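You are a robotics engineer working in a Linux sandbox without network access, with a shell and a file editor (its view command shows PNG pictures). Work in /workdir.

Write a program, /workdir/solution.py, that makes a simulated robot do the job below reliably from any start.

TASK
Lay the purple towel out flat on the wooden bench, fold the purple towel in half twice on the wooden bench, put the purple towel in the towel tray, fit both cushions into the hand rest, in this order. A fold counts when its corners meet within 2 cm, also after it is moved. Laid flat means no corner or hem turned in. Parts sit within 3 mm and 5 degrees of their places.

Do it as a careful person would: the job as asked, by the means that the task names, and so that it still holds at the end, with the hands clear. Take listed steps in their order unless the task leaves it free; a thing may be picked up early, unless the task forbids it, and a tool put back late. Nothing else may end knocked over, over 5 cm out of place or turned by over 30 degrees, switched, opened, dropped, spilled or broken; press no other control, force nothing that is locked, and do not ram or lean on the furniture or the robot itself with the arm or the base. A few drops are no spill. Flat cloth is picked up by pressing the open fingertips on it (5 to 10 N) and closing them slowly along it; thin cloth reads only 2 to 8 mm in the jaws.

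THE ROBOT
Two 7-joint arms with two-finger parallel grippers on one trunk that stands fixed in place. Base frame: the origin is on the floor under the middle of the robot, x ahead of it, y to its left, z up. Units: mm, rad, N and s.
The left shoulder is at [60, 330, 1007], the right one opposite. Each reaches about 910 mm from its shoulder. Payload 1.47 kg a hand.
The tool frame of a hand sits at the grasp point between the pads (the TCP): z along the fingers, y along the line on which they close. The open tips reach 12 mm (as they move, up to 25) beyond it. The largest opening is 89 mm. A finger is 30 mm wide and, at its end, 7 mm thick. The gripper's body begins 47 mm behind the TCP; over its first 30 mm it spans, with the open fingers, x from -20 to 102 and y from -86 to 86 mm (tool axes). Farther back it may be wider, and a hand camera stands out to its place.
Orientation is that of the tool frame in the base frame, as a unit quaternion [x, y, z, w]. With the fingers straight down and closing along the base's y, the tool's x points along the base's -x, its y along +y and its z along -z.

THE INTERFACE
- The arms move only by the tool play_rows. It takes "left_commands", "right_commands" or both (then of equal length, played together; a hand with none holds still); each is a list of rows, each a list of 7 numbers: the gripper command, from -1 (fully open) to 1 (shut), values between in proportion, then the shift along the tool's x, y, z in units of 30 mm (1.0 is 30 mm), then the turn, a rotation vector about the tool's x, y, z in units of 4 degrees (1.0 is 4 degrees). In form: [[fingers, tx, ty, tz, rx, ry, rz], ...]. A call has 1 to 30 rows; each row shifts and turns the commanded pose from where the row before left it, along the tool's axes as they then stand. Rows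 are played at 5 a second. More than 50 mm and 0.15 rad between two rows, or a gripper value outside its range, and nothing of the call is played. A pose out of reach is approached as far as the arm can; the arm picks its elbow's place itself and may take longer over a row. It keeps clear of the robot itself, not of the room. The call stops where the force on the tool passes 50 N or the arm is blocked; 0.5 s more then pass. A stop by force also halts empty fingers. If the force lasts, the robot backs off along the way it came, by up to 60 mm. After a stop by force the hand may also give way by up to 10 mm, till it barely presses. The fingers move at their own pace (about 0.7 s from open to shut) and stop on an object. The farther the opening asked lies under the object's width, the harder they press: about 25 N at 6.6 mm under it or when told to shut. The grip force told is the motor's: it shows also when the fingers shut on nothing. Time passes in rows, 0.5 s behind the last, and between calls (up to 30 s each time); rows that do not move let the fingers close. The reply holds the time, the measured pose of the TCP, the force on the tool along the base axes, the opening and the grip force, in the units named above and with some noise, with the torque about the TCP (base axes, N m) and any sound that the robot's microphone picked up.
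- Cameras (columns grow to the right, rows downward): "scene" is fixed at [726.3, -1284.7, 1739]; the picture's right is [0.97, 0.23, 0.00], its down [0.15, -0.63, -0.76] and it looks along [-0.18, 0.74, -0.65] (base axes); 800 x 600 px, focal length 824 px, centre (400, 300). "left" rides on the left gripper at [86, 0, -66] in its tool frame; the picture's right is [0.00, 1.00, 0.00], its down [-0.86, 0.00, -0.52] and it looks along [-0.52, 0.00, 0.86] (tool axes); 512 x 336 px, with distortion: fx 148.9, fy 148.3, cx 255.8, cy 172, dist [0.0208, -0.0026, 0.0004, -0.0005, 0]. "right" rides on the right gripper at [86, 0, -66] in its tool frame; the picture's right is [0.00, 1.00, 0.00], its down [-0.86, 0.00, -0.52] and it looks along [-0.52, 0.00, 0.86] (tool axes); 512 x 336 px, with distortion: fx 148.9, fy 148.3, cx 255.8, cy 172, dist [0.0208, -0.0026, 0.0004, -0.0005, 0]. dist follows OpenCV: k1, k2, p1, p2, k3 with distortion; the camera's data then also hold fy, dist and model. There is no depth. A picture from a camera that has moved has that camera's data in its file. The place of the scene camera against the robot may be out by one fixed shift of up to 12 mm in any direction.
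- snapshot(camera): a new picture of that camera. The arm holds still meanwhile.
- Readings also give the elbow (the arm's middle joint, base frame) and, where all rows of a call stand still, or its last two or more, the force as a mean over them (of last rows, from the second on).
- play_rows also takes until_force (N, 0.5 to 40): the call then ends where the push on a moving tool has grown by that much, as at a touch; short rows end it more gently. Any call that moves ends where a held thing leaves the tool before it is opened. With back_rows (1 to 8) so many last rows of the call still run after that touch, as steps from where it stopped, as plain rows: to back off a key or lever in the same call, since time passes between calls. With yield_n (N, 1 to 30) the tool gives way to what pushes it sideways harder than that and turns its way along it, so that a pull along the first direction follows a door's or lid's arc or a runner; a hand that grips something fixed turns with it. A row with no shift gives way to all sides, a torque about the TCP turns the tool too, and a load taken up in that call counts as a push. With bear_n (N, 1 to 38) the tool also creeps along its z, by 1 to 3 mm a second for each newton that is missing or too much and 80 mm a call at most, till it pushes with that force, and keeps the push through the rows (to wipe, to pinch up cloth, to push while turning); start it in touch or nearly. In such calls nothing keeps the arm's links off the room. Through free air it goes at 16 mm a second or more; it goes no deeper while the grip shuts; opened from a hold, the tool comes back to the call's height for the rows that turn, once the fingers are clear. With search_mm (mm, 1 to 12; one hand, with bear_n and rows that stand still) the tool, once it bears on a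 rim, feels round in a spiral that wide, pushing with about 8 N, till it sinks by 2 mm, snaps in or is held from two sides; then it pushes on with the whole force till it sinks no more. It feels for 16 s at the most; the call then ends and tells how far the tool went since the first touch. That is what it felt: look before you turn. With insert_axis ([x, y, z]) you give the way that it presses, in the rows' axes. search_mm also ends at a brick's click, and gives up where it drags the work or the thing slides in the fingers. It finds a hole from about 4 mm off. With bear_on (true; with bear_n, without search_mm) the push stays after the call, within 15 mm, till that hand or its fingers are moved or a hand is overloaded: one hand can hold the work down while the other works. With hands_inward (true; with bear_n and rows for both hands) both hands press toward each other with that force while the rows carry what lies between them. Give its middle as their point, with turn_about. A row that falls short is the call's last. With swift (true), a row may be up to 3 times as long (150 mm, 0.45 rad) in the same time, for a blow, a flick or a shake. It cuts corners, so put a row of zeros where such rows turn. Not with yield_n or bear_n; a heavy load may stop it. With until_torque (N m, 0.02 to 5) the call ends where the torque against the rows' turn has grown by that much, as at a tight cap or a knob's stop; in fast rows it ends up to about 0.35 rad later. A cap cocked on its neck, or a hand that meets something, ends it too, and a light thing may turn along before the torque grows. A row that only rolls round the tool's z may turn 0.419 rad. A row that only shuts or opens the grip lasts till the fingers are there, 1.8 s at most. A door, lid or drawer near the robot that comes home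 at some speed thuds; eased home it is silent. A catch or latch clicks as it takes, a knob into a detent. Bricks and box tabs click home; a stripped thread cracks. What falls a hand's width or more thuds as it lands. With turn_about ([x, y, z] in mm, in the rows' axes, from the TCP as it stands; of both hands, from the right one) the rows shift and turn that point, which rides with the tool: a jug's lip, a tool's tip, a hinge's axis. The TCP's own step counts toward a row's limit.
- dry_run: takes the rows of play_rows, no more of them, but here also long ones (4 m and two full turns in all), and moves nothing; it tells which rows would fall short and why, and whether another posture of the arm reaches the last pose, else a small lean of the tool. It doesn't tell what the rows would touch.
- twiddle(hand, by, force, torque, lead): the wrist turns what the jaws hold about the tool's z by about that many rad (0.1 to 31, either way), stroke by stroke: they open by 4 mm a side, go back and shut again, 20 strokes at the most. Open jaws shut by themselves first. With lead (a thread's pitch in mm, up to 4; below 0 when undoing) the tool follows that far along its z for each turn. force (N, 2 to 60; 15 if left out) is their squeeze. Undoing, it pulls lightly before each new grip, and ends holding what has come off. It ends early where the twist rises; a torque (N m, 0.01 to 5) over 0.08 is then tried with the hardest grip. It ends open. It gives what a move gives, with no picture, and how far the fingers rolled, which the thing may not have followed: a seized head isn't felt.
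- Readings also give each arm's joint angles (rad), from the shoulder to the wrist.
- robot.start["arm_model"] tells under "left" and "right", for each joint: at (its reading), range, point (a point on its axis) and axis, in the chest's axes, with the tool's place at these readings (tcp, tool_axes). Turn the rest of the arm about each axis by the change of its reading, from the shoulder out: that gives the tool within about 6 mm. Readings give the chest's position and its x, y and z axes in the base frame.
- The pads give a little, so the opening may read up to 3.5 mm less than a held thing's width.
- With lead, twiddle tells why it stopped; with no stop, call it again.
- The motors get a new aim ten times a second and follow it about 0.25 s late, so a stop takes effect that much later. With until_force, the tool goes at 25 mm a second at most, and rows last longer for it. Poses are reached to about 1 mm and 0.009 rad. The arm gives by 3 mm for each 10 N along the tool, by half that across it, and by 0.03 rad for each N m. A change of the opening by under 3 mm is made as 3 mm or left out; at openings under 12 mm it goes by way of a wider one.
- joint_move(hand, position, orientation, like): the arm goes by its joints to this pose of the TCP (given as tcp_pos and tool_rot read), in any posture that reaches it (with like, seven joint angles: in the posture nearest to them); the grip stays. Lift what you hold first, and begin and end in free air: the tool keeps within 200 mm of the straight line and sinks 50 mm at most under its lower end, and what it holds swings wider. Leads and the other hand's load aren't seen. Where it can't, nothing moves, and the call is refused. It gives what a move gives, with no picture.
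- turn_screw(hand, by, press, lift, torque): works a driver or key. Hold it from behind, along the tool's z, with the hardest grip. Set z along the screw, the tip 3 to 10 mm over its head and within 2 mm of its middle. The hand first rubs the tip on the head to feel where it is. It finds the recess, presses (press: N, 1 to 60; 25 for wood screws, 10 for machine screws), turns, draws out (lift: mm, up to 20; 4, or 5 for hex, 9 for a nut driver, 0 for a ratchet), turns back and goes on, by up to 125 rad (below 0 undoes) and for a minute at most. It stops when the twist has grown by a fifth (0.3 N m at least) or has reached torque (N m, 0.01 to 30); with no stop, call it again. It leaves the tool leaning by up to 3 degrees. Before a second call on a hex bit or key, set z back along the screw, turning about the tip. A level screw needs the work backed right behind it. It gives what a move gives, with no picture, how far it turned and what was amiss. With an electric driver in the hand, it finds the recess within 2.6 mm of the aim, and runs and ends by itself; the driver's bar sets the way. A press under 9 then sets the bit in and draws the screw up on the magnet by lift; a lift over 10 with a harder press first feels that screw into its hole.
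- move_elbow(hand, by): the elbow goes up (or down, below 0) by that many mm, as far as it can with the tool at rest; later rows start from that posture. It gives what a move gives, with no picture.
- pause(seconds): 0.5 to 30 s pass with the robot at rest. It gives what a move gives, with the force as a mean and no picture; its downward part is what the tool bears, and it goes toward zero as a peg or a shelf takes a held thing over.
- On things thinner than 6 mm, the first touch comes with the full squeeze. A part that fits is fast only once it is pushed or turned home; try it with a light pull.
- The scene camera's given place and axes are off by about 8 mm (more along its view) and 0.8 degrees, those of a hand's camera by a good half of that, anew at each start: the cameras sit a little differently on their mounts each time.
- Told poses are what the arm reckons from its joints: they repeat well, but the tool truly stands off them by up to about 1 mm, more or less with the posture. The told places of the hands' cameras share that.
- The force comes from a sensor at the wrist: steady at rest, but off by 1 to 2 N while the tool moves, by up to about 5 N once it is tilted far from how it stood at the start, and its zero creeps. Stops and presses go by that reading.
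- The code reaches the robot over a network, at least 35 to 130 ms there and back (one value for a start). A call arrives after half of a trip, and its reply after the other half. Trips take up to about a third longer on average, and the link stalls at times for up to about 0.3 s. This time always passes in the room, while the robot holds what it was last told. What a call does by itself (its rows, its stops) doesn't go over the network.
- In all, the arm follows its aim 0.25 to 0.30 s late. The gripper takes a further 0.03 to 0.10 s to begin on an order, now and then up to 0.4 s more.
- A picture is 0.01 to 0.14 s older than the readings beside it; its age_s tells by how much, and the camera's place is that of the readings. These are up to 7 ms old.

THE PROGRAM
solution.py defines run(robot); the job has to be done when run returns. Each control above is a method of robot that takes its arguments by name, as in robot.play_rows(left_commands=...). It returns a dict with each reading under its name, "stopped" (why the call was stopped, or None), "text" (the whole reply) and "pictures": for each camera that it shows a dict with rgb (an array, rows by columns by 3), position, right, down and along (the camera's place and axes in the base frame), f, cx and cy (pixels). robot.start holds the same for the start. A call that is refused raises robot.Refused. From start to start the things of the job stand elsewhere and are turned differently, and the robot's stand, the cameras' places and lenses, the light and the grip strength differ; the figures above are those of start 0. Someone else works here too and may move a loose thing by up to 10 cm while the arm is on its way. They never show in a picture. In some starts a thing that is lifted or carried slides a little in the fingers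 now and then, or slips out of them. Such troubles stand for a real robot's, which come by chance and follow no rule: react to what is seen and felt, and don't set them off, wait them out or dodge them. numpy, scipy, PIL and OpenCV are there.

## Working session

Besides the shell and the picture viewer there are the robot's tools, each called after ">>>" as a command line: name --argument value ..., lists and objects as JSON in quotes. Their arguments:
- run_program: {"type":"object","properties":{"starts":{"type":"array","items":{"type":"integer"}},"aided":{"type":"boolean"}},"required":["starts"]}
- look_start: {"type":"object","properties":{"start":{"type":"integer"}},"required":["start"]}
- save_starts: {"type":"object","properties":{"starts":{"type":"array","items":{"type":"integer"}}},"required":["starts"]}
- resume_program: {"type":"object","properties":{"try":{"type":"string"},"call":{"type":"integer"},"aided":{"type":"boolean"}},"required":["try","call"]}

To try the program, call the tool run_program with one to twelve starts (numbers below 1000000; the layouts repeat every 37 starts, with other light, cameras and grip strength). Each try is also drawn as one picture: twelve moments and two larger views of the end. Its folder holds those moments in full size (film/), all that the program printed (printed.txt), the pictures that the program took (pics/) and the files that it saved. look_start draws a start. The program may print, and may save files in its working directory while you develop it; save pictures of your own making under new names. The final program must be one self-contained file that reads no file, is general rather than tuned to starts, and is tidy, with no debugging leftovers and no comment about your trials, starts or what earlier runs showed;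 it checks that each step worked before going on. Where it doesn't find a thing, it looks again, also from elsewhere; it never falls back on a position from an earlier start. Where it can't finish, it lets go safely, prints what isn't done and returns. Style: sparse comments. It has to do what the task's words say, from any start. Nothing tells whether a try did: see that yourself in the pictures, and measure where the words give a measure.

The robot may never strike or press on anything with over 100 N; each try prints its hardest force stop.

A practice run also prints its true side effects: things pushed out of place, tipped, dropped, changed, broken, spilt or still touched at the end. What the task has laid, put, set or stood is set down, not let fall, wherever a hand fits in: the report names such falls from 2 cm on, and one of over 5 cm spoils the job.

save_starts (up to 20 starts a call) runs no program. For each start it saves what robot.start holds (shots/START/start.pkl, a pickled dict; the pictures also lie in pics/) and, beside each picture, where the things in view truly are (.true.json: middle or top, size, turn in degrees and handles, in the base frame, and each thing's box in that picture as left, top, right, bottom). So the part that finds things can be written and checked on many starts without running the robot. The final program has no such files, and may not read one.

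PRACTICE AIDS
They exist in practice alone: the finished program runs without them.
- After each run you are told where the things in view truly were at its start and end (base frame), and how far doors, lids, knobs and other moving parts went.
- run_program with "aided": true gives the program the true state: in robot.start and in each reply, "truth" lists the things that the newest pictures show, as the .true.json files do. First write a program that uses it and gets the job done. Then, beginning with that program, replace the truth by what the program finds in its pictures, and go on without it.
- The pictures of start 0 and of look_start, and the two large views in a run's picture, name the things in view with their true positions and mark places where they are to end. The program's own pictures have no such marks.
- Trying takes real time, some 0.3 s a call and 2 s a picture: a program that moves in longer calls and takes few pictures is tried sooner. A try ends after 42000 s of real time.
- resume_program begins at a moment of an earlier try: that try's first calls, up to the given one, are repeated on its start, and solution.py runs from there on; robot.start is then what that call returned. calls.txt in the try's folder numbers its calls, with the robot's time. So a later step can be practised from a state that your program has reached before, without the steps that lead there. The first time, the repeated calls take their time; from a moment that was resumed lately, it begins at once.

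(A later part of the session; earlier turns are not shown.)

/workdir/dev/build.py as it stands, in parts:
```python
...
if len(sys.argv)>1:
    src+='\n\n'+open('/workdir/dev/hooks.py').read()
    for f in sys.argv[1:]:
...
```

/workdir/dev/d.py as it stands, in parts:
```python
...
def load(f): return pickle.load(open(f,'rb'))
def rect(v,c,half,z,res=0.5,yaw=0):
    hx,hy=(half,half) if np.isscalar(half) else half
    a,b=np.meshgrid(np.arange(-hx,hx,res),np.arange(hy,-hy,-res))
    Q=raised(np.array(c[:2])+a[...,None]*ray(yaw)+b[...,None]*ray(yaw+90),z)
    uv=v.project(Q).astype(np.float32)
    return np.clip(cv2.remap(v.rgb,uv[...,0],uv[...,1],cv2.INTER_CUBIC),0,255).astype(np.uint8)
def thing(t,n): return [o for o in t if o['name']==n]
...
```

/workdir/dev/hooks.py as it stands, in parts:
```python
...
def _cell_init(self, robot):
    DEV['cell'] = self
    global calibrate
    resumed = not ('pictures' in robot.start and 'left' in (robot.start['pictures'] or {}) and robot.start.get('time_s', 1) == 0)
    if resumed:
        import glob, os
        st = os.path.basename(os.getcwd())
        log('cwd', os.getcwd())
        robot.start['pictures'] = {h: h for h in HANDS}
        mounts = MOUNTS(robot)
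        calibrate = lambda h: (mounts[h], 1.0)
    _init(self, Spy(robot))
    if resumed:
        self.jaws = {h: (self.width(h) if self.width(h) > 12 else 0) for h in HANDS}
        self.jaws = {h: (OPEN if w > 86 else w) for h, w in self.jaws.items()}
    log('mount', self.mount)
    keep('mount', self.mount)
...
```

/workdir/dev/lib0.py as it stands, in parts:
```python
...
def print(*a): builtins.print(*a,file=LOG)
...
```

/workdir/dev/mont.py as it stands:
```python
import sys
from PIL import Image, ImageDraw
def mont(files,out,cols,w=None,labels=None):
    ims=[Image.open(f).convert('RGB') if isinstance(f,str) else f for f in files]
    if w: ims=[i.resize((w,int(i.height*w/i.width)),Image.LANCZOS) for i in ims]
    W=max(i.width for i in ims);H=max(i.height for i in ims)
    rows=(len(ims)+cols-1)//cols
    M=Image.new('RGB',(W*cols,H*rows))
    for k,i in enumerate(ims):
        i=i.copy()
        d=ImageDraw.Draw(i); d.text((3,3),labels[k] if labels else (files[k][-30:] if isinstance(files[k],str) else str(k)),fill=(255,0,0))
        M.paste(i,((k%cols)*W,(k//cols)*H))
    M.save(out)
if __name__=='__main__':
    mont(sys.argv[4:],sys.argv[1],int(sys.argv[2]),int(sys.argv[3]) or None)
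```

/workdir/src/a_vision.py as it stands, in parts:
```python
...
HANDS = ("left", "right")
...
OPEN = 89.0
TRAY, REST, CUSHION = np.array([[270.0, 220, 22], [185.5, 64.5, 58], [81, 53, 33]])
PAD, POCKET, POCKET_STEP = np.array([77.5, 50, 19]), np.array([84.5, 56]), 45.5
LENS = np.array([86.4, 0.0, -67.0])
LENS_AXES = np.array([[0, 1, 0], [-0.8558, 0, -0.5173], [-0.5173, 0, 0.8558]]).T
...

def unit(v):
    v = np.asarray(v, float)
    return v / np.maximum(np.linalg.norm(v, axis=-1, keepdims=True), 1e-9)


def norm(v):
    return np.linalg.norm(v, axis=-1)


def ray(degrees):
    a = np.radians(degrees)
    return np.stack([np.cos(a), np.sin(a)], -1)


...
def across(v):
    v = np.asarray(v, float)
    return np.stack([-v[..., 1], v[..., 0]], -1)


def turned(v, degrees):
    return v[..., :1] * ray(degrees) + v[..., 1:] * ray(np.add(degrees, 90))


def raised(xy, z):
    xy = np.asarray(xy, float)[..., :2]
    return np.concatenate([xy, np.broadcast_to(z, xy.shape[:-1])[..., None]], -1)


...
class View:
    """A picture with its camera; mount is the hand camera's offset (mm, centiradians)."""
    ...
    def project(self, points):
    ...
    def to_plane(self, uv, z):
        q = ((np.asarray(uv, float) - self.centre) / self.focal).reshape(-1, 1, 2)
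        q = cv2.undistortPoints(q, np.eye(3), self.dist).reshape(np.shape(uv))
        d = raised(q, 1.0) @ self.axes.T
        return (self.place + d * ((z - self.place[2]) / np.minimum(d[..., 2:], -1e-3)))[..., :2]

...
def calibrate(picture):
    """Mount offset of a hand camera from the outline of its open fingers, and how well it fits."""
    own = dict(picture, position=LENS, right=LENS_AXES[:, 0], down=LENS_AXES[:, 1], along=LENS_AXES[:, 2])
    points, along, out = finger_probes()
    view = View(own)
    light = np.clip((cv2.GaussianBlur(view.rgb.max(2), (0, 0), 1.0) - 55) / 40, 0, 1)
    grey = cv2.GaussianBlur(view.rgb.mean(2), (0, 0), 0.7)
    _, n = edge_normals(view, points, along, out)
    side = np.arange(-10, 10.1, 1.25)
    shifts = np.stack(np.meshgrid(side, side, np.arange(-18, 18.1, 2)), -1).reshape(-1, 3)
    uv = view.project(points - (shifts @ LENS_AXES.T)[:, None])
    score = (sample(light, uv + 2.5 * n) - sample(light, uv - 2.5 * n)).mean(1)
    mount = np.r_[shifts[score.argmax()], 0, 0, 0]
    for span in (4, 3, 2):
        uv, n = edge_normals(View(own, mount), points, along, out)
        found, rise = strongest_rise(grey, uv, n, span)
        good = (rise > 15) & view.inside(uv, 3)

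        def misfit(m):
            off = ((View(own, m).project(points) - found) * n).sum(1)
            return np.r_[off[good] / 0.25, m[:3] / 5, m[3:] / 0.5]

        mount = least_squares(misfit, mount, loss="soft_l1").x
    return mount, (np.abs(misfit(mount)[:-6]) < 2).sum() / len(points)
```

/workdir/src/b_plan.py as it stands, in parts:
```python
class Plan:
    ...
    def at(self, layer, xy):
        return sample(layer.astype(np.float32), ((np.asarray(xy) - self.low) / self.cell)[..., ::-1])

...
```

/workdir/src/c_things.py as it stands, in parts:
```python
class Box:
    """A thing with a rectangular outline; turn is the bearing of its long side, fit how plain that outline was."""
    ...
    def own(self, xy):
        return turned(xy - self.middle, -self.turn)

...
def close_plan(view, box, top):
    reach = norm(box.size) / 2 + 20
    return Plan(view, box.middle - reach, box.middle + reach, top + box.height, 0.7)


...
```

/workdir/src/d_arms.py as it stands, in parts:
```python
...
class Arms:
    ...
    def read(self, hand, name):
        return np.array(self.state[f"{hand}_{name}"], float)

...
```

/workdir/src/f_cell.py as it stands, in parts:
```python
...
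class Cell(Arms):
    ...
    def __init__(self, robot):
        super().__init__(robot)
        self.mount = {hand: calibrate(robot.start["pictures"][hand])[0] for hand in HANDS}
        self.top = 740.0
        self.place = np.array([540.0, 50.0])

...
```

```bash
cd /workdir && cut -c1-260 runs/017_start22/log.txt | head -70; echo; cut -c1-260 runs/017_start0/log.txt | head -30; grep -h -A3 "grip \|seen" runs/017_start9/log.txt runs/017_start18/log.txt | cut -c1-200 | head -30
```

```text
mount {'left': array([ 0.2,  1.4, -1.9,  1.1, -0.1,  0. ]), 'right': array([ 1.3,  2.2,  5.4,  0.2,  0.5, -0.1])}
* raise left 12
tray [ 404.  -338.6] 0.175 0.76791 [{'name': 'towel tray', 'centre': [400.0, -340.0, 751.0], 'size': [220.0, 270.0, 22.0], 'yaw': -90.0, 'tilt': 0, 'foot_top_z': [740.0, 762.0]}]
* pockets [ 696.2 -337.9] 90.3 0.68 [(array([ 0., -0.]), 0.0, 0.0), (array([ 0., -0.]), 0.0, 0.0)]
* grip 0 0 (0, 180) 5
* seen [ 585.7 -252.6] 75.5 0.79 [3.4 1.9]
[17] closed t=26.7 wall=79 r [ 585.9 -252.1  781.4   75.9    0.2   -0. ] sw6 F[0.7 0.4 1.7] w47.5 g10
       Q rest [695.0, -340.0, 769.0] -90.0 t0 c[585.0, -255.0, 757.0] 76.0 t0 rel[ -85. -110.] c[592.0, -364.0, 756.0] 72.0 t0 rel[  24. -103.]
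[20] above t=33.7 wall=110 r [ 696.4 -383.5  850.8  -89.6    0.2    0.1] sw9 F[ 0.4 -0.2 -0.3] w47.5 g10
       Q rest [695.0, -340.0, 769.0] -90.0 t0 c[697.0, -382.0, 827.0] -90.0 t1 rel[42.  2.] c[592.0, -364.0, 756.0] 72.0 t0 rel[  24. -103.]
* held [1.6 3.7] 0.3 0.53
   TXT[21] ['touch']
* touch 4.9
[21] touch t=36.1 wall=119 r [ 697.3 -384.2  833.9  -89.6    0.2    0.1] sw9 F[-0.1 -0.3  0.1] w47.5 g10
       Q rest [695.0, -340.0, 769.0] -90.0 t0 c[697.0, -382.0, 811.0] -90.0 t6 rel[42.  2.] c[592.0, -364.0, 756.0] 72.0 t0 rel[  24. -103.]
   TXT[22] ['the right tool went since the first touch: [-1.0, -3.1, -12.8]', 'stopped in row 3 (right hand): it sank and bears again, or is held from two sides; the commanded pose is now the measured one']
* search -8.1
[22] search t=43.8 wall=153 r [ 696.8 -386.8  820.9  -89.7   -0.2   -1.3] sw10 F[ 0.  -0.6  1.2] w47.9 g10
       Q rest [695.0, -340.0, 769.0] -90.0 t0 c[697.0, -385.0, 807.0] -90.0 t0 rel[45.  2.] c[592.0, -364.0, 756.0] 72.0 t0 rel[  24. -103.]
   TXT[23] ['touch']
* push -8.2
[23] push t=45.7 wall=162 r [ 697.7 -386.9  820.8  -89.7   -0.1   -1.4] sw10 F[-0.5 -0.2  0.7] w47.9 g10
       Q rest [695.0, -340.0, 769.0] -90.0 t0 c[698.0, -385.0, 807.0] -90.0 t0 rel[45.  3.] c[592.0, -364.0, 756.0] 72.0 t0 rel[  24. -103.]
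[25] released t=48.0 wall=169 r [ 696.3 -387.   851.1  -89.7   -0.1   -1.4] sw10 F[ 0.   0.1 -0.2] w67.3 g0
       Q rest [695.0, -340.0, 769.0] -90.0 t0 c[697.0, -385.0, 806.0] -90.0 t0 rel[45.  2.] c[592.0, -364.0, 756.0] 72.0 t0 rel[  24. -103.]
* proud -3.2 0
[29] pressed t=55.9 wall=191 r [ 696.5 -383.6  843.2   -5.2    0.3   -0.2] sw0 F[-3.8  0.1 12.1] w0.0 g15
       Q rest [695.0, -340.0, 769.0] -90.0 t0 c[697.0, -385.0, 805.0] -90.0 t0 rel[45.  2.] c[592.0, -364.0, 756.0] 72.0 t0 rel[  24. -103.]
* pockets [ 696.5 -315.3] 90.7 0.27 [(array([ 0., -0.]), 0.0, 0.0), (array([-11.8,  -0.3]), -0.5, 0.39)]
* grip 0 0 (0, 0) 5
* seen [ 592.1 -360.3] 71.6 0.8 [-0.1  1.8]
[44] closed t=72.7 wall=241 r [ 592.1 -360.   780.6   71.6    0.3    0. ] sw1 F[0.  0.3 0.1] w47.5 g10
       Q rest [695.0, -340.0, 769.0] -90.0 t0 c[697.0, -385.0, 806.0] -90.0 t0 rel[45.  2.] c[591.0, -364.0, 757.0] 71.0 t0 rel[  24. -104.]
[47] above t=76.5 wall=255 r [ 696.9 -270.   849.6   90.8   -0.3   -0. ] sw5 F[ 0.5  0.4 -0.6] w47.5 g10
       Q rest [695.0, -340.0, 769.0] -90.0 t0 c[697.0, -385.0, 806.0] -90.0 t0 rel[45.  2.] c[697.0, -274.0, 825.0] 91.0 t1 rel[-66.   2.]
* held [-1.   3.6] -2.3 0.37
   TXT[48] ['touch']
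* touch 9.4
[48] touch t=78.5 wall=262 r [ 696.6 -269.9  838.4   90.8   -0.1    0.1] sw5 F[-0.1  0.2 -0.1] w47.5 g10
       Q rest [695.0, -340.0, 769.0] -90.0 t0 c[697.0, -385.0, 806.0] -90.0 t0 rel[45.  2.] c[697.0, -274.0, 814.0] 91.0 t1 rel[-66.   2.]
   TXT[49] ['the right tool went since the first touch: [0.0, -1.3, -17.2]', 'stopped in row 3 (right hand): it sank and bears again, or is held from two sides; the commanded pose is now the measured one']
* search -8.2
[49] search t=83.3 wall=285 r [ 696.9 -271.6  820.8   91.3   -0.1    0.4] sw6 F[-0.1  0.2  0.1] w47.5 g10
       Q rest [695.0, -340.0, 769.0] -90.0 t0 c[697.0, -385.0, 806.0] -90.0 t0 rel[45.  2.] c[697.0, -276.0, 812.0] 91.0 t7 rel[-64.   2.]
   TXT[50] ['touch']
* push -8.1
[50] push t=85.1 wall=294 r [ 697.3 -271.6  820.9   91.1   -0.1    0.4] sw6 F[-0.5  0.  -0.1] w47.5 g10
       Q rest [695.0, -340.0, 769.0] -90.0 t0 c[697.0, -385.0, 806.0] -90.0 t0 rel[45.  2.] c[698.0, -276.0, 812.0] 91.0 t7 rel[-64.   3.]
[52] released t=87.3 wall=303 r [ 697.4 -271.2  850.7   91.3   -0.1    0.4] sw5 F[ 0.5  0.2 -0.5] w67.3 g0
       Q rest [695.0, -340.0, 769.0] -90.0 t0 c[697.0, -385.0, 806.0] -90.0 t0 rel[45.  2.] c[696.0, -276.0, 812.0] 90.0 t7 rel[-64.   1.]
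   TXT[56] ['touch']
* proud 4.7 0
[56] pressed t=95.1 wall=330 r [ 696.9 -269.9  851.1    5.3    0.2   -0.1] sw4 F[-0.4 -0.7  3.8] w0.0 g17
       Q rest [695.0, -340.0, 769.0] -90.0 t0 c[697.0, -385.0, 806.0] -90.0 t0 rel[45.  2.] c[696.0, -276.0, 810.0] 90.0 t7 rel[-64.   1.]
Traceback (most recent call last):
  File "solution.py", line 1232, in run
    log('FITTED',Fitter(cell,tray).fit())
                 ~~~~~~~~~~~~~~~~~~~~~^^
  File "solution.py", line 1127, in fit
    pockets, lying = self.pockets()
                     ~~~~~~~~~~~~^^
  File "solution.py", line 1027, in pockets
    self.rest, view = cell.locate(rest_in, "hand rest", REST[2] + 170, self.rest and self.rest.middle)
                      ~~~~~~~~~~~^^^^^^^^^^^^^^^^^^^^^^^^^^^^^^^^^^^^^^^^^^^^^^^^^^^^^^^^^^^^^^^^^^^^^
  File "solution.py", line 680, in locate
    raise Unfinished(f"the {name} is not in sight")
<run_path>.Unfinished: the hand rest is not in sight

[73] end t=115.9 wall=402
       Q rest [695.0, -340.0, 769.0] -90.0 t0 c[697.0, -385.0, 806.0] -90.0 t0 rel[45.  2.] c[695.0, -276.0, 811.0] 90.0 t7 rel[-64.   0.]

mount {'left': array([-1.1, -3.3, 10.5,  0.3,  0.3,  0.4]), 'right': array([ 0.9, -1.7, -0.3,  0.2, -0.2, -1.4])}
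* raise right 10
tray [ 502.8 -500.8] 176.6451675415039 0.78519815 [{'name': 'towel tray', 'centre': [500.0, -501.0, 751.0], 'size': [220.0, 270.0, 22.0], 'yaw': -94.0, 'tilt': 0, 'foot_top_z': [740.0, 762.0]}]
* raise right 10
* pockets [ 846.6 -400.2] 101.7 0.71 [(array([ 0., -0.]), 0.0, 0.0), (array([ 0., -0.]), 0.0, 0.0)]
* grip 1 30 (180, 180) 48
* seen [ 712.9 -565.6] 146.5 0.71 [0. 4.]
[22] closed t=35.5 wall=103 r [ 708.6 -572.   776.3   56.6   16.9   25.1] sw9 F[ 0.4 -0.6  2.6] w73.6 g8
       Q rest [845.0, -401.0, 769.0] -79.0 t0 c[708.0, -434.0, 756.0] -70.0 t0 rel[   6.3 -140.8] c[712.0, -567.0, 757.0] -33.0 t0 rel[ 137.6 -162.2]
[24] released t=37.9 wall=110 r [ 708.4 -572.   804.8   56.6   16.9   25.1] sw9 F[0.  0.1 0.2] w84.0 g0
       Q rest [845.0, -401.0, 769.0] -79.0 t0 c[708.0, -434.0, 756.0] -70.0 t0 rel[   6.3 -140.8] c[712.0, -567.0, 756.0] -33.0 t0 rel[ 137.6 -162.2]
* pockets [ 846.8 -400. ] 101.9 0.7 [(array([ 0., -0.]), 0.0, 0.0), (array([ 0., -0.]), 0.0, 0.0)]
* grip 1 30 (180, 180) 48
* seen [ 713.8 -564.7] 146.8 0.72 [0.2 3.4]
[35] closed t=53.3 wall=151 r [ 710.1 -571.4  776.8   57.    16.2   25.1] sw4 F[-1.1 -0.3  4. ] w73.6 g8
       Q rest [845.0, -401.0, 769.0] -79.0 t0 c[708.0, -434.0, 756.0] -70.0 t0 rel[   6.3 -140.8] c[713.0, -567.0, 756.0] -33.0 t0 rel[ 137.8 -161.2]
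[37] released t=56.3 wall=158 r [ 709.6 -570.3  803.8   56.8   16.    25.1] sw4 F[-0.2 -0.1  0.1] w84.0 g0
       Q rest [845.0, -401.0, 769.0] -79.0 t0 c[708.0, -434.0, 756.0] -70.0 t0 rel[   6.3 -140.8] c[713.0, -567.0, 756.0] -33.0 t0 rel[ 137.8 -161.2]
* raise right 12
* pockets [ 846.3 -400.5] 101.8 0.71 [(array([ 0., -0.]), 0.0, 0.0), (array([ 0., -0.]), 0.0, 0.0)]
* grip 1 30 (180, 180) 48
* seen [ 714.8 -564.5] 147.0 0.76 [0.5 3.3]
[49] closed t=73.1 wall=203 r [ 710.7 -571.2  776.7   57.3   16.5   24.9] sw10 F[-0.6 -0.6  4. ] w73.6 g8
       Q rest [845.0, -401.0, 769.0] -79.0 t0 c[708.0, -434.0, 756.0] -70.0 t0 rel[   6.3 -140.8] c[714.0, -567.0, 756.0] -33.0 t0 rel[ 138.  -160.3]
[51] released t=75.3 wall=209 r [ 710.3 -570.4  804.5   57.2   16.6   24.9] sw10 F[-0.2  0.1 -0.1] w84.0 g0
       Q rest [845.0, -401.0, 769.0] -79.0 t0 c[708.0, -434.0, 756.0] -70.0 t0 rel[   6.3 -140.8] c[714.0, -567.0, 756.0] -33.0 t0 rel[ 138.  -160.3]
* pockets [ 846.5 -400.2] 101.7 0.71 [(array([ 0., -0.]), 0.0, 0.0), (array([ 0., -0.]), 0.0, 0.0)]
* grip 1 30 (180, 180) 48
* seen [ 715.7 -563.8] 147.4 0.74 [0.7 3.1]
[62] closed t=93.0 wall=256 r [ 712.  -570.1  774.    57.5   16.6   25.1] sw5 F[-0.8  0.   2.6] w73.6 g7
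* grip 0 35 (0, 0) 37
* raise right 18
* seen [ 699.4 -577.9] 21.6 0.73 [-2.2 -2.9]
[24] closed t=36.6 wall=103 r [ 686.6 -582.5  781.6   21.6   32.3   13.1] sw2 F[1.  0.2 2. ] w46.3 g14
       Q rest [835.0, -424.0, 769.0] -178.0 t0 c[689.0, -468.0, 756.0] -87.0 t0 rel[147.4  38.9] c[697.0, -579.0, 757.0] 22.0 t0 rel[143.3 150.1]
[26] released t=39.3 wall=111 r [ 686.5 -582.4  810.2   21.6   32.4   12.9] sw3 F[ 0.3  0.1 -0.2] w66.8 g0
--
* grip 0 35 (0, 0) 37
* seen [ 699.1 -576.5] 21.5 0.71 [-2.1 -3.2]
[38] closed t=56.4 wall=158 r [ 687.8 -581.   782.9   21.6   32.7   12.6] sw7 F[ 0.  -0.4  3.2] w46.3 g14
       Q rest [835.0, -424.0, 769.0] -178.0 t0 c[689.0, -468.0, 756.0] -87.0 t0 rel[147.4  38.9] c[697.0, -578.0, 757.0] 22.0 t0 rel[143.3 149.1]
[40] released t=58.8 wall=165 r [ 687.8 -581.1  810.8   21.6   32.8   12.7] sw6 F[-0.1  0.1 -0.3] w66.8 g0
--
* grip 0 35 (0, 0) 37
* seen [ 699.5 -575. ] 21.6 0.73 [-1.6 -2.6]
[51] closed t=72.7 wall=202 r [ 687.8 -579.7  781.    21.5   32.5   12.6] sw2 F[ 0.2 -0.3  2.1] w46.3 g14
       Q rest [835.0, -424.0, 769.0] -178.0 t0 c[689.0, -468.0, 756.0] -87.0 t0 rel[147.4  38.9] c[698.0, -576.0, 757.0] 22.0 t0 rel[142.2 147.1]
[53] released t=75.0 wall=208 r [ 687.4 -580.   809.4   21.6   32.3   12.7] sw0 F[ 0.4  0.2 -0.5] w66.8 g0
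--
* grip 0 35 (0, 0) 37
* seen [ 699.9 -573.7] 21.6 0.72 [-1.6 -2.9]
[64] closed t=89.3 wall=245 r [ 688.2 -578.2  782.    21.8   32.6   13.1] sw4 F[-0.1  0.2  2. ] w46.3 g14
       Q rest [835.0, -424.0, 769.0] -178.0 t0 c[689.0, -468.0, 756.0] -87.0 t0 rel[147.4  38.9] c[698.0, -575.0, 757.0] 22.0 t0 rel[142.2 146.1]
[66] released t=92.3 wall=253 r [ 688.  -578.5  810.8   21.9   32.4   13.2] sw4 F[ 0.3 -0.4 -0.2] w66.8 g0
--
* grip 0 35 (0, 0) 37
* seen [ 699.3 -572.3] 21.7 0.71 [-1.8 -2.8]
[78] closed t=111.2 wall=307 r [ 687.3 -577.5  780.8   21.9   32.8   12.7] sw8 F[ 0.  -0.1  2.3] w46.3 g15
       Q rest [835.0, -424.0, 769.0] -178.0 t0 c[689.0, -468.0, 756.0] -87.0 t0 rel[147.4  38.9] c[697.0, -574.0, 757.0] 22.0 t0 rel[143.2 145.1]
[80] released t=113.5 wall=314 r [ 686.9 -577.3  809.6   21.9   32.8   12.6] sw6 F[ 0.2 -0.2 -0.4] w66.8 g0
```

```bash
cd /workdir && cat > /tmp/v6.py <<'EOF'
exec(open('/workdir/dev/d.py').read())
np.set_printoptions(precision=1, suppress=True, linewidth=200, legacy='1.25')
ims=[];labs=[]
fs=[sorted(glob.glob(f'runs/017_start{s}/p*_hover.pkl'))[0] for s in (0,9,18,22)]+sorted(glob.glob('runs/017_start22/p*_held.pkl'))
for f in fs:
    p,t,m=load(f); v=View(p,m)
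    o=min(thing(t,'cushion'),key=lambda o:norm(np.array(o['centre'])-v.place-v.axes[:,2]*110))
    ims.append(Image.fromarray(p['rgb'])); labs.append(f[5:])
    im=rect(v,o['centre'],(64,42),o['centre'][2]+12,0.25,o['yaw'])
    cv2.rectangle(im,(256-154,168-100),(256+154,168+100),(0,255,0),1)
    ims.append(Image.fromarray(im)); labs.append(str(turned(v.place[:2]-o['centre'][:2],-o['yaw']))+' %d'%(v.place[2]-o['centre'][2]-12))
mont(ims,'/workdir/view/a.png',4,480,labs)
EOF
python3 /tmp/v6.py
```

```text
(no output)
```

View /workdir/view/a.png

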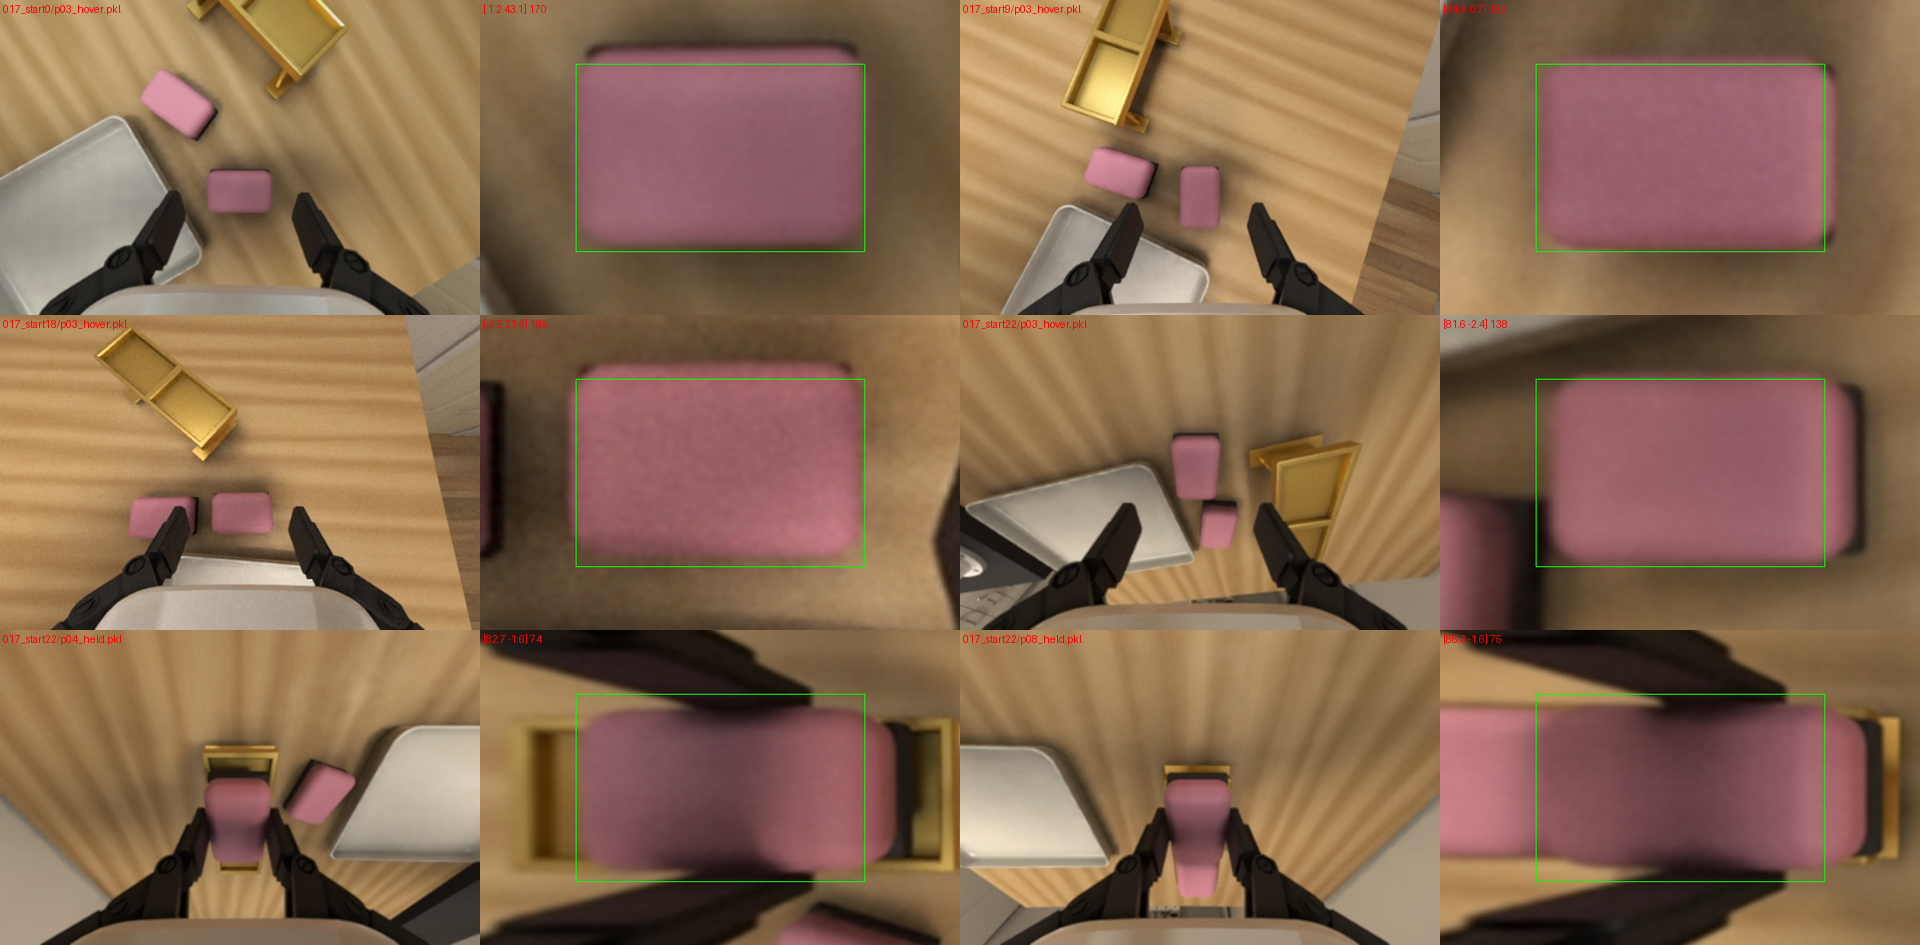

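```bash
cd /workdir && cat > /tmp/v7.py <<'EOF'
exec(open('/workdir/dev/d.py').read())
np.set_printoptions(precision=2, suppress=True, linewidth=200, legacy='1.25')
M=[]
for s in range(37):
    S=load(f'shots/{s}/start.pkl')
    for h in HANDS:
        M.append(calibrate(S['pictures'][h])[0])
        if s<2:
            R=Rotation.from_quat(S[h+'_tool_rot']).as_matrix(); v=View(S['pictures'][h])
            print(R.T@(v.place-S[h+'_tcp_pos']), np.degrees(Rotation.from_matrix(LENS_AXES.T@R.T@v.axes).as_rotvec()))
M=np.array(M); print(M.mean(0),M.std(0))
D=[]
for s in (0,1,2,4,6,7,9,16,18,25,31,34):
    m=M[2*s+1]
    for n,f,name in (('h0',rest_in,'hand rest'),('h1',rest_in,'hand rest'),('over',tray_in,'towel tray'),('scene',None,None)):
        if f is None or (s==1 and n=='h1'): continue
        p,t,r=load(f'runs/007_start{s}/{n}.pkl'); v=View(p,m); b=f(v,740); o=thing(t,name)[0]
        D.append((p,m,v.project(raised(b.middle,740+b.height)),740+b.height,np.array(o['centre'][:2]),n))
def res(x): return np.array([View(p,m+[0,x[0],0,x[1],x[2],0]).to_plane(uv,z)-c for p,m,uv,z,c,n in D])
print(res([0,0,0]).mean(0),res([0,0,0]).std(0))
r=least_squares(lambda x:np.r_[res(x).ravel(),x[0]*0.7],[0,0,0]); print(r.x,res(r.x).mean(0),res(r.x).std(0))
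for n in ('h0','h1','over'): print(n,res(r.x)[[d[-1]==n for d in D]].mean(0),res(r.x)[[d[-1]==n for d in D]].std(0))
EOF
python3 /tmp/v7.py
```

```text
[ 86.2   -0.03 -67.1 ] [-0.02 -0.05  0.03]
[ 85.9    0.43 -66.6 ] [-0.02 -0.05 -0.07]
[ 86.33   0.51 -67.33] [ 0.    0.06 -0.04]
[ 87.1   0.  -66.5] [ 0.05  0.13 -0.04]
[ 0.15 -0.19  2.23  0.1   0.1  -0.11] [2.76 2.72 5.47 0.45 0.4  0.49]
[1.74 0.23] [0.94 0.93]
[ 0.17 -0.59  0.17] [-0.    0.02] [0.75 0.9 ]
h0 [-0.14  0.  ] [0.71 0.81]
h1 [0.08 0.08] [0.72 0.64]
over [ 0.05 -0.02] [0.81 1.15]
```

```bash
cd /workdir && python3 - <<'EOF'
p='/workdir/src/a_vision.py'; s=open(p).read()
s=s.replace("[185.5, 64.5, 58]","[188, 65, 58]").replace("np.array([84.5, 56]), 45.5","np.array([85.5, 56.5]), 46.0")
s=s.replace('''    return mount, (np.abs(misfit(mount)[:-6]) < 2).sum() / len(points)''','''    return mount - OUTLINE_BIAS''')
s=s.replace('''of a hand camera from the outline of its open fingers, and how well it fits.''','''of a hand camera from the outline of its open fingers.''')
s=s.replace('''

def unit(v):''','''OUTLINE_BIAS = np.array([0, -0.2, 2.2, 0.6, -0.1, 0])


def unit(v):''',1)
open(p,'w').write(s)
p='/workdir/src/f_cell.py'; s=open(p).read()
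s=s.replace('''calibrate(robot.start["pictures"][hand])[0]''','''calibrate(robot.start["pictures"][hand])''')
open(p,'w').write(s)
p='/workdir/dev/hooks.py'; s=open(p).read()
s=s.replace("calibrate = lambda h: (mounts[h], 1.0)","calibrate = lambda h: mounts[h]")
open(p,'w').write(s)
EOF
sed -n 14,30p src/a_vision.py
cat > /tmp/v8.py <<'EOF'
exec(open('/workdir/dev/d.py').read())
np.set_printoptions(precision=2, suppress=True, linewidth=200, legacy='1.25')
D=[]
fs=[(s,f'runs/007_start{s}/{n}.pkl') for s in (0,1,2,4,6,7,9,16,18,25,31,34) for n in ('c0','c1','cr')]+[(s,f) for s in (0,9,18,22) for f in sorted(glob.glob(f'runs/017_start{s}/p*_hover.pkl'))[:2]]
MM={}
for s,f in fs:
    if s not in MM: MM[s]=calibrate(load(f'shots/{s}/start.pkl')['pictures']['right'])
    p,t,r=load(f); v=View(p,MM[s])
    for o in thing(t,'cushion'):
        b=Box(o['centre'][:2],o['yaw'],(81,53),25); pl=close_plan(v,b,740); eye=b.own(v.place[:2]); H=v.place[2]-765
        L=ndimage.gaussian_filter(pl.pink*1.,1.5)
        for k in range(4):
            n=ray(90*k); h=(39,25.5)[k%2]; w=(25.5,39)[k%2]
            ss=np.arange(-10,14,.25); Q=b.middle+turned((h+ss[:,None,None])*n+np.linspace(-.5,.5,9)[:,None]*w*across(n),b.turn)
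            if pl.at(pl.seen,Q).min()<1 or pl.at(pl.wood,Q[-1]).min()<1: continue
            pr=pl.at(L,Q)
            if pr[0].min()<0.9: continue
            e=h+ss[0]+pr.sum(0)*.25
            if e.std()<0.8: D.append((k%2,(eye@n-h)/H,e.mean()))
D=np.array(D)
for k in (0,1):
    d=D[D[:,0]==k]
    for lo,hi in ((-1.3,-.9),(-.9,-.6),(-.6,-.4),(-.4,-.27),(-.27,-.1),(-.1,.05),(.05,.2),(.2,.35),(.35,.6),(.6,1)):
        q=d[(d[:,1]>lo)&(d[:,1]<=hi)]
        if len(q): print(k,'%.2f n%d %.1f +-%.1f'%(q[:,1].mean(),len(q),q[:,2].mean(),q[:,2].std()))
EOF
python3 /tmp/v8.py
```

```text
PAD, POCKET, POCKET_STEP = np.array([77.5, 50, 19]), np.array([85.5, 56.5]), 46.0
LENS = np.array([86.4, 0.0, -67.0])
LENS_AXES = np.array([[0, 1, 0], [-0.8558, 0, -0.5173], [-0.5173, 0, 0.8558]]).T
# Outline of one open finger in the tool frame: two ends, outward side, number of probes.
FINGER_EDGES = [
    ((15.07, -46.5, 11.5), (15.07, -50.0, 11.5), (0, 0, 1), 3),
    ((11.0, -44.53, 11.63), (-11.0, -44.53, 11.63), (0, 1, 0), 8),
    ((-14.21, -44.48, 8.0), (-14.21, -44.48, -20.0), (0, 1, 0), 8),
    ((16.03, -51.33, 10.0), (16.03, -51.33, -1.0), (0, -1, 0), 6),
    ((8.27, -58.14, -6.0), (8.27, -58.14, -17.0), (0, -1, 0), 6),
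    ((8.53, -63.31, -32.98), (8.62, -71.05, -40.89), (0, -1, 1), 8),
]
OUTLINE_BIAS = np.array([0, -0.2, 2.2, 0.6, -0.1, 0])


def unit(v):
    v = np.asarray(v, float)
0 -1.06 n14 43.8 +-1.5
0 -0.80 n14 42.4 +-1.0
0 -0.47 n1 41.1 +-0.0
0 -0.35 n4 41.5 +-0.8
0 -0.22 n72 40.7 +-0.9
0 -0.02 n4 41.5 +-0.4
0 0.30 n5 43.7 +-2.2
0 0.43 n12 44.6 +-1.0
0 0.65 n1 47.3 +-0.0
1 -0.76 n4 28.0 +-0.4
1 -0.54 n3 26.8 +-0.7
1 -0.35 n8 27.0 +-0.7
1 -0.15 n95 26.9 +-0.9
1 -0.04 n15 27.4 +-0.7
1 0.08 n6 28.0 +-0.8
1 0.29 n3 30.3 +-0.4
1 0.50 n3 32.2 +-0.6
```

```bash
cd /workdir && ls runs/017_start22/pics | tail -15 | tr '\n' ' '; cat > /tmp/v9.py <<'EOF'
exec(open('/workdir/dev/d.py').read())
fs=sorted(glob.glob('runs/017_start22/pics/*right.png'))
ims=[Image.open(f) for f in fs[-12:]]
mont(ims,'/workdir/view/a.png',4,480,[f[-20:] for f in fs[-12:]])
EOF
python3 /tmp/v9.py
```

```text
074_right.png 076_right.json 076_right.png 078_right.json 078_right.png 081_right.json 081_right.png 083_right.json 083_right.png 086_right.json 086_right.png 088_right.json 088_right.png 091_right.json 091_right.png 
```

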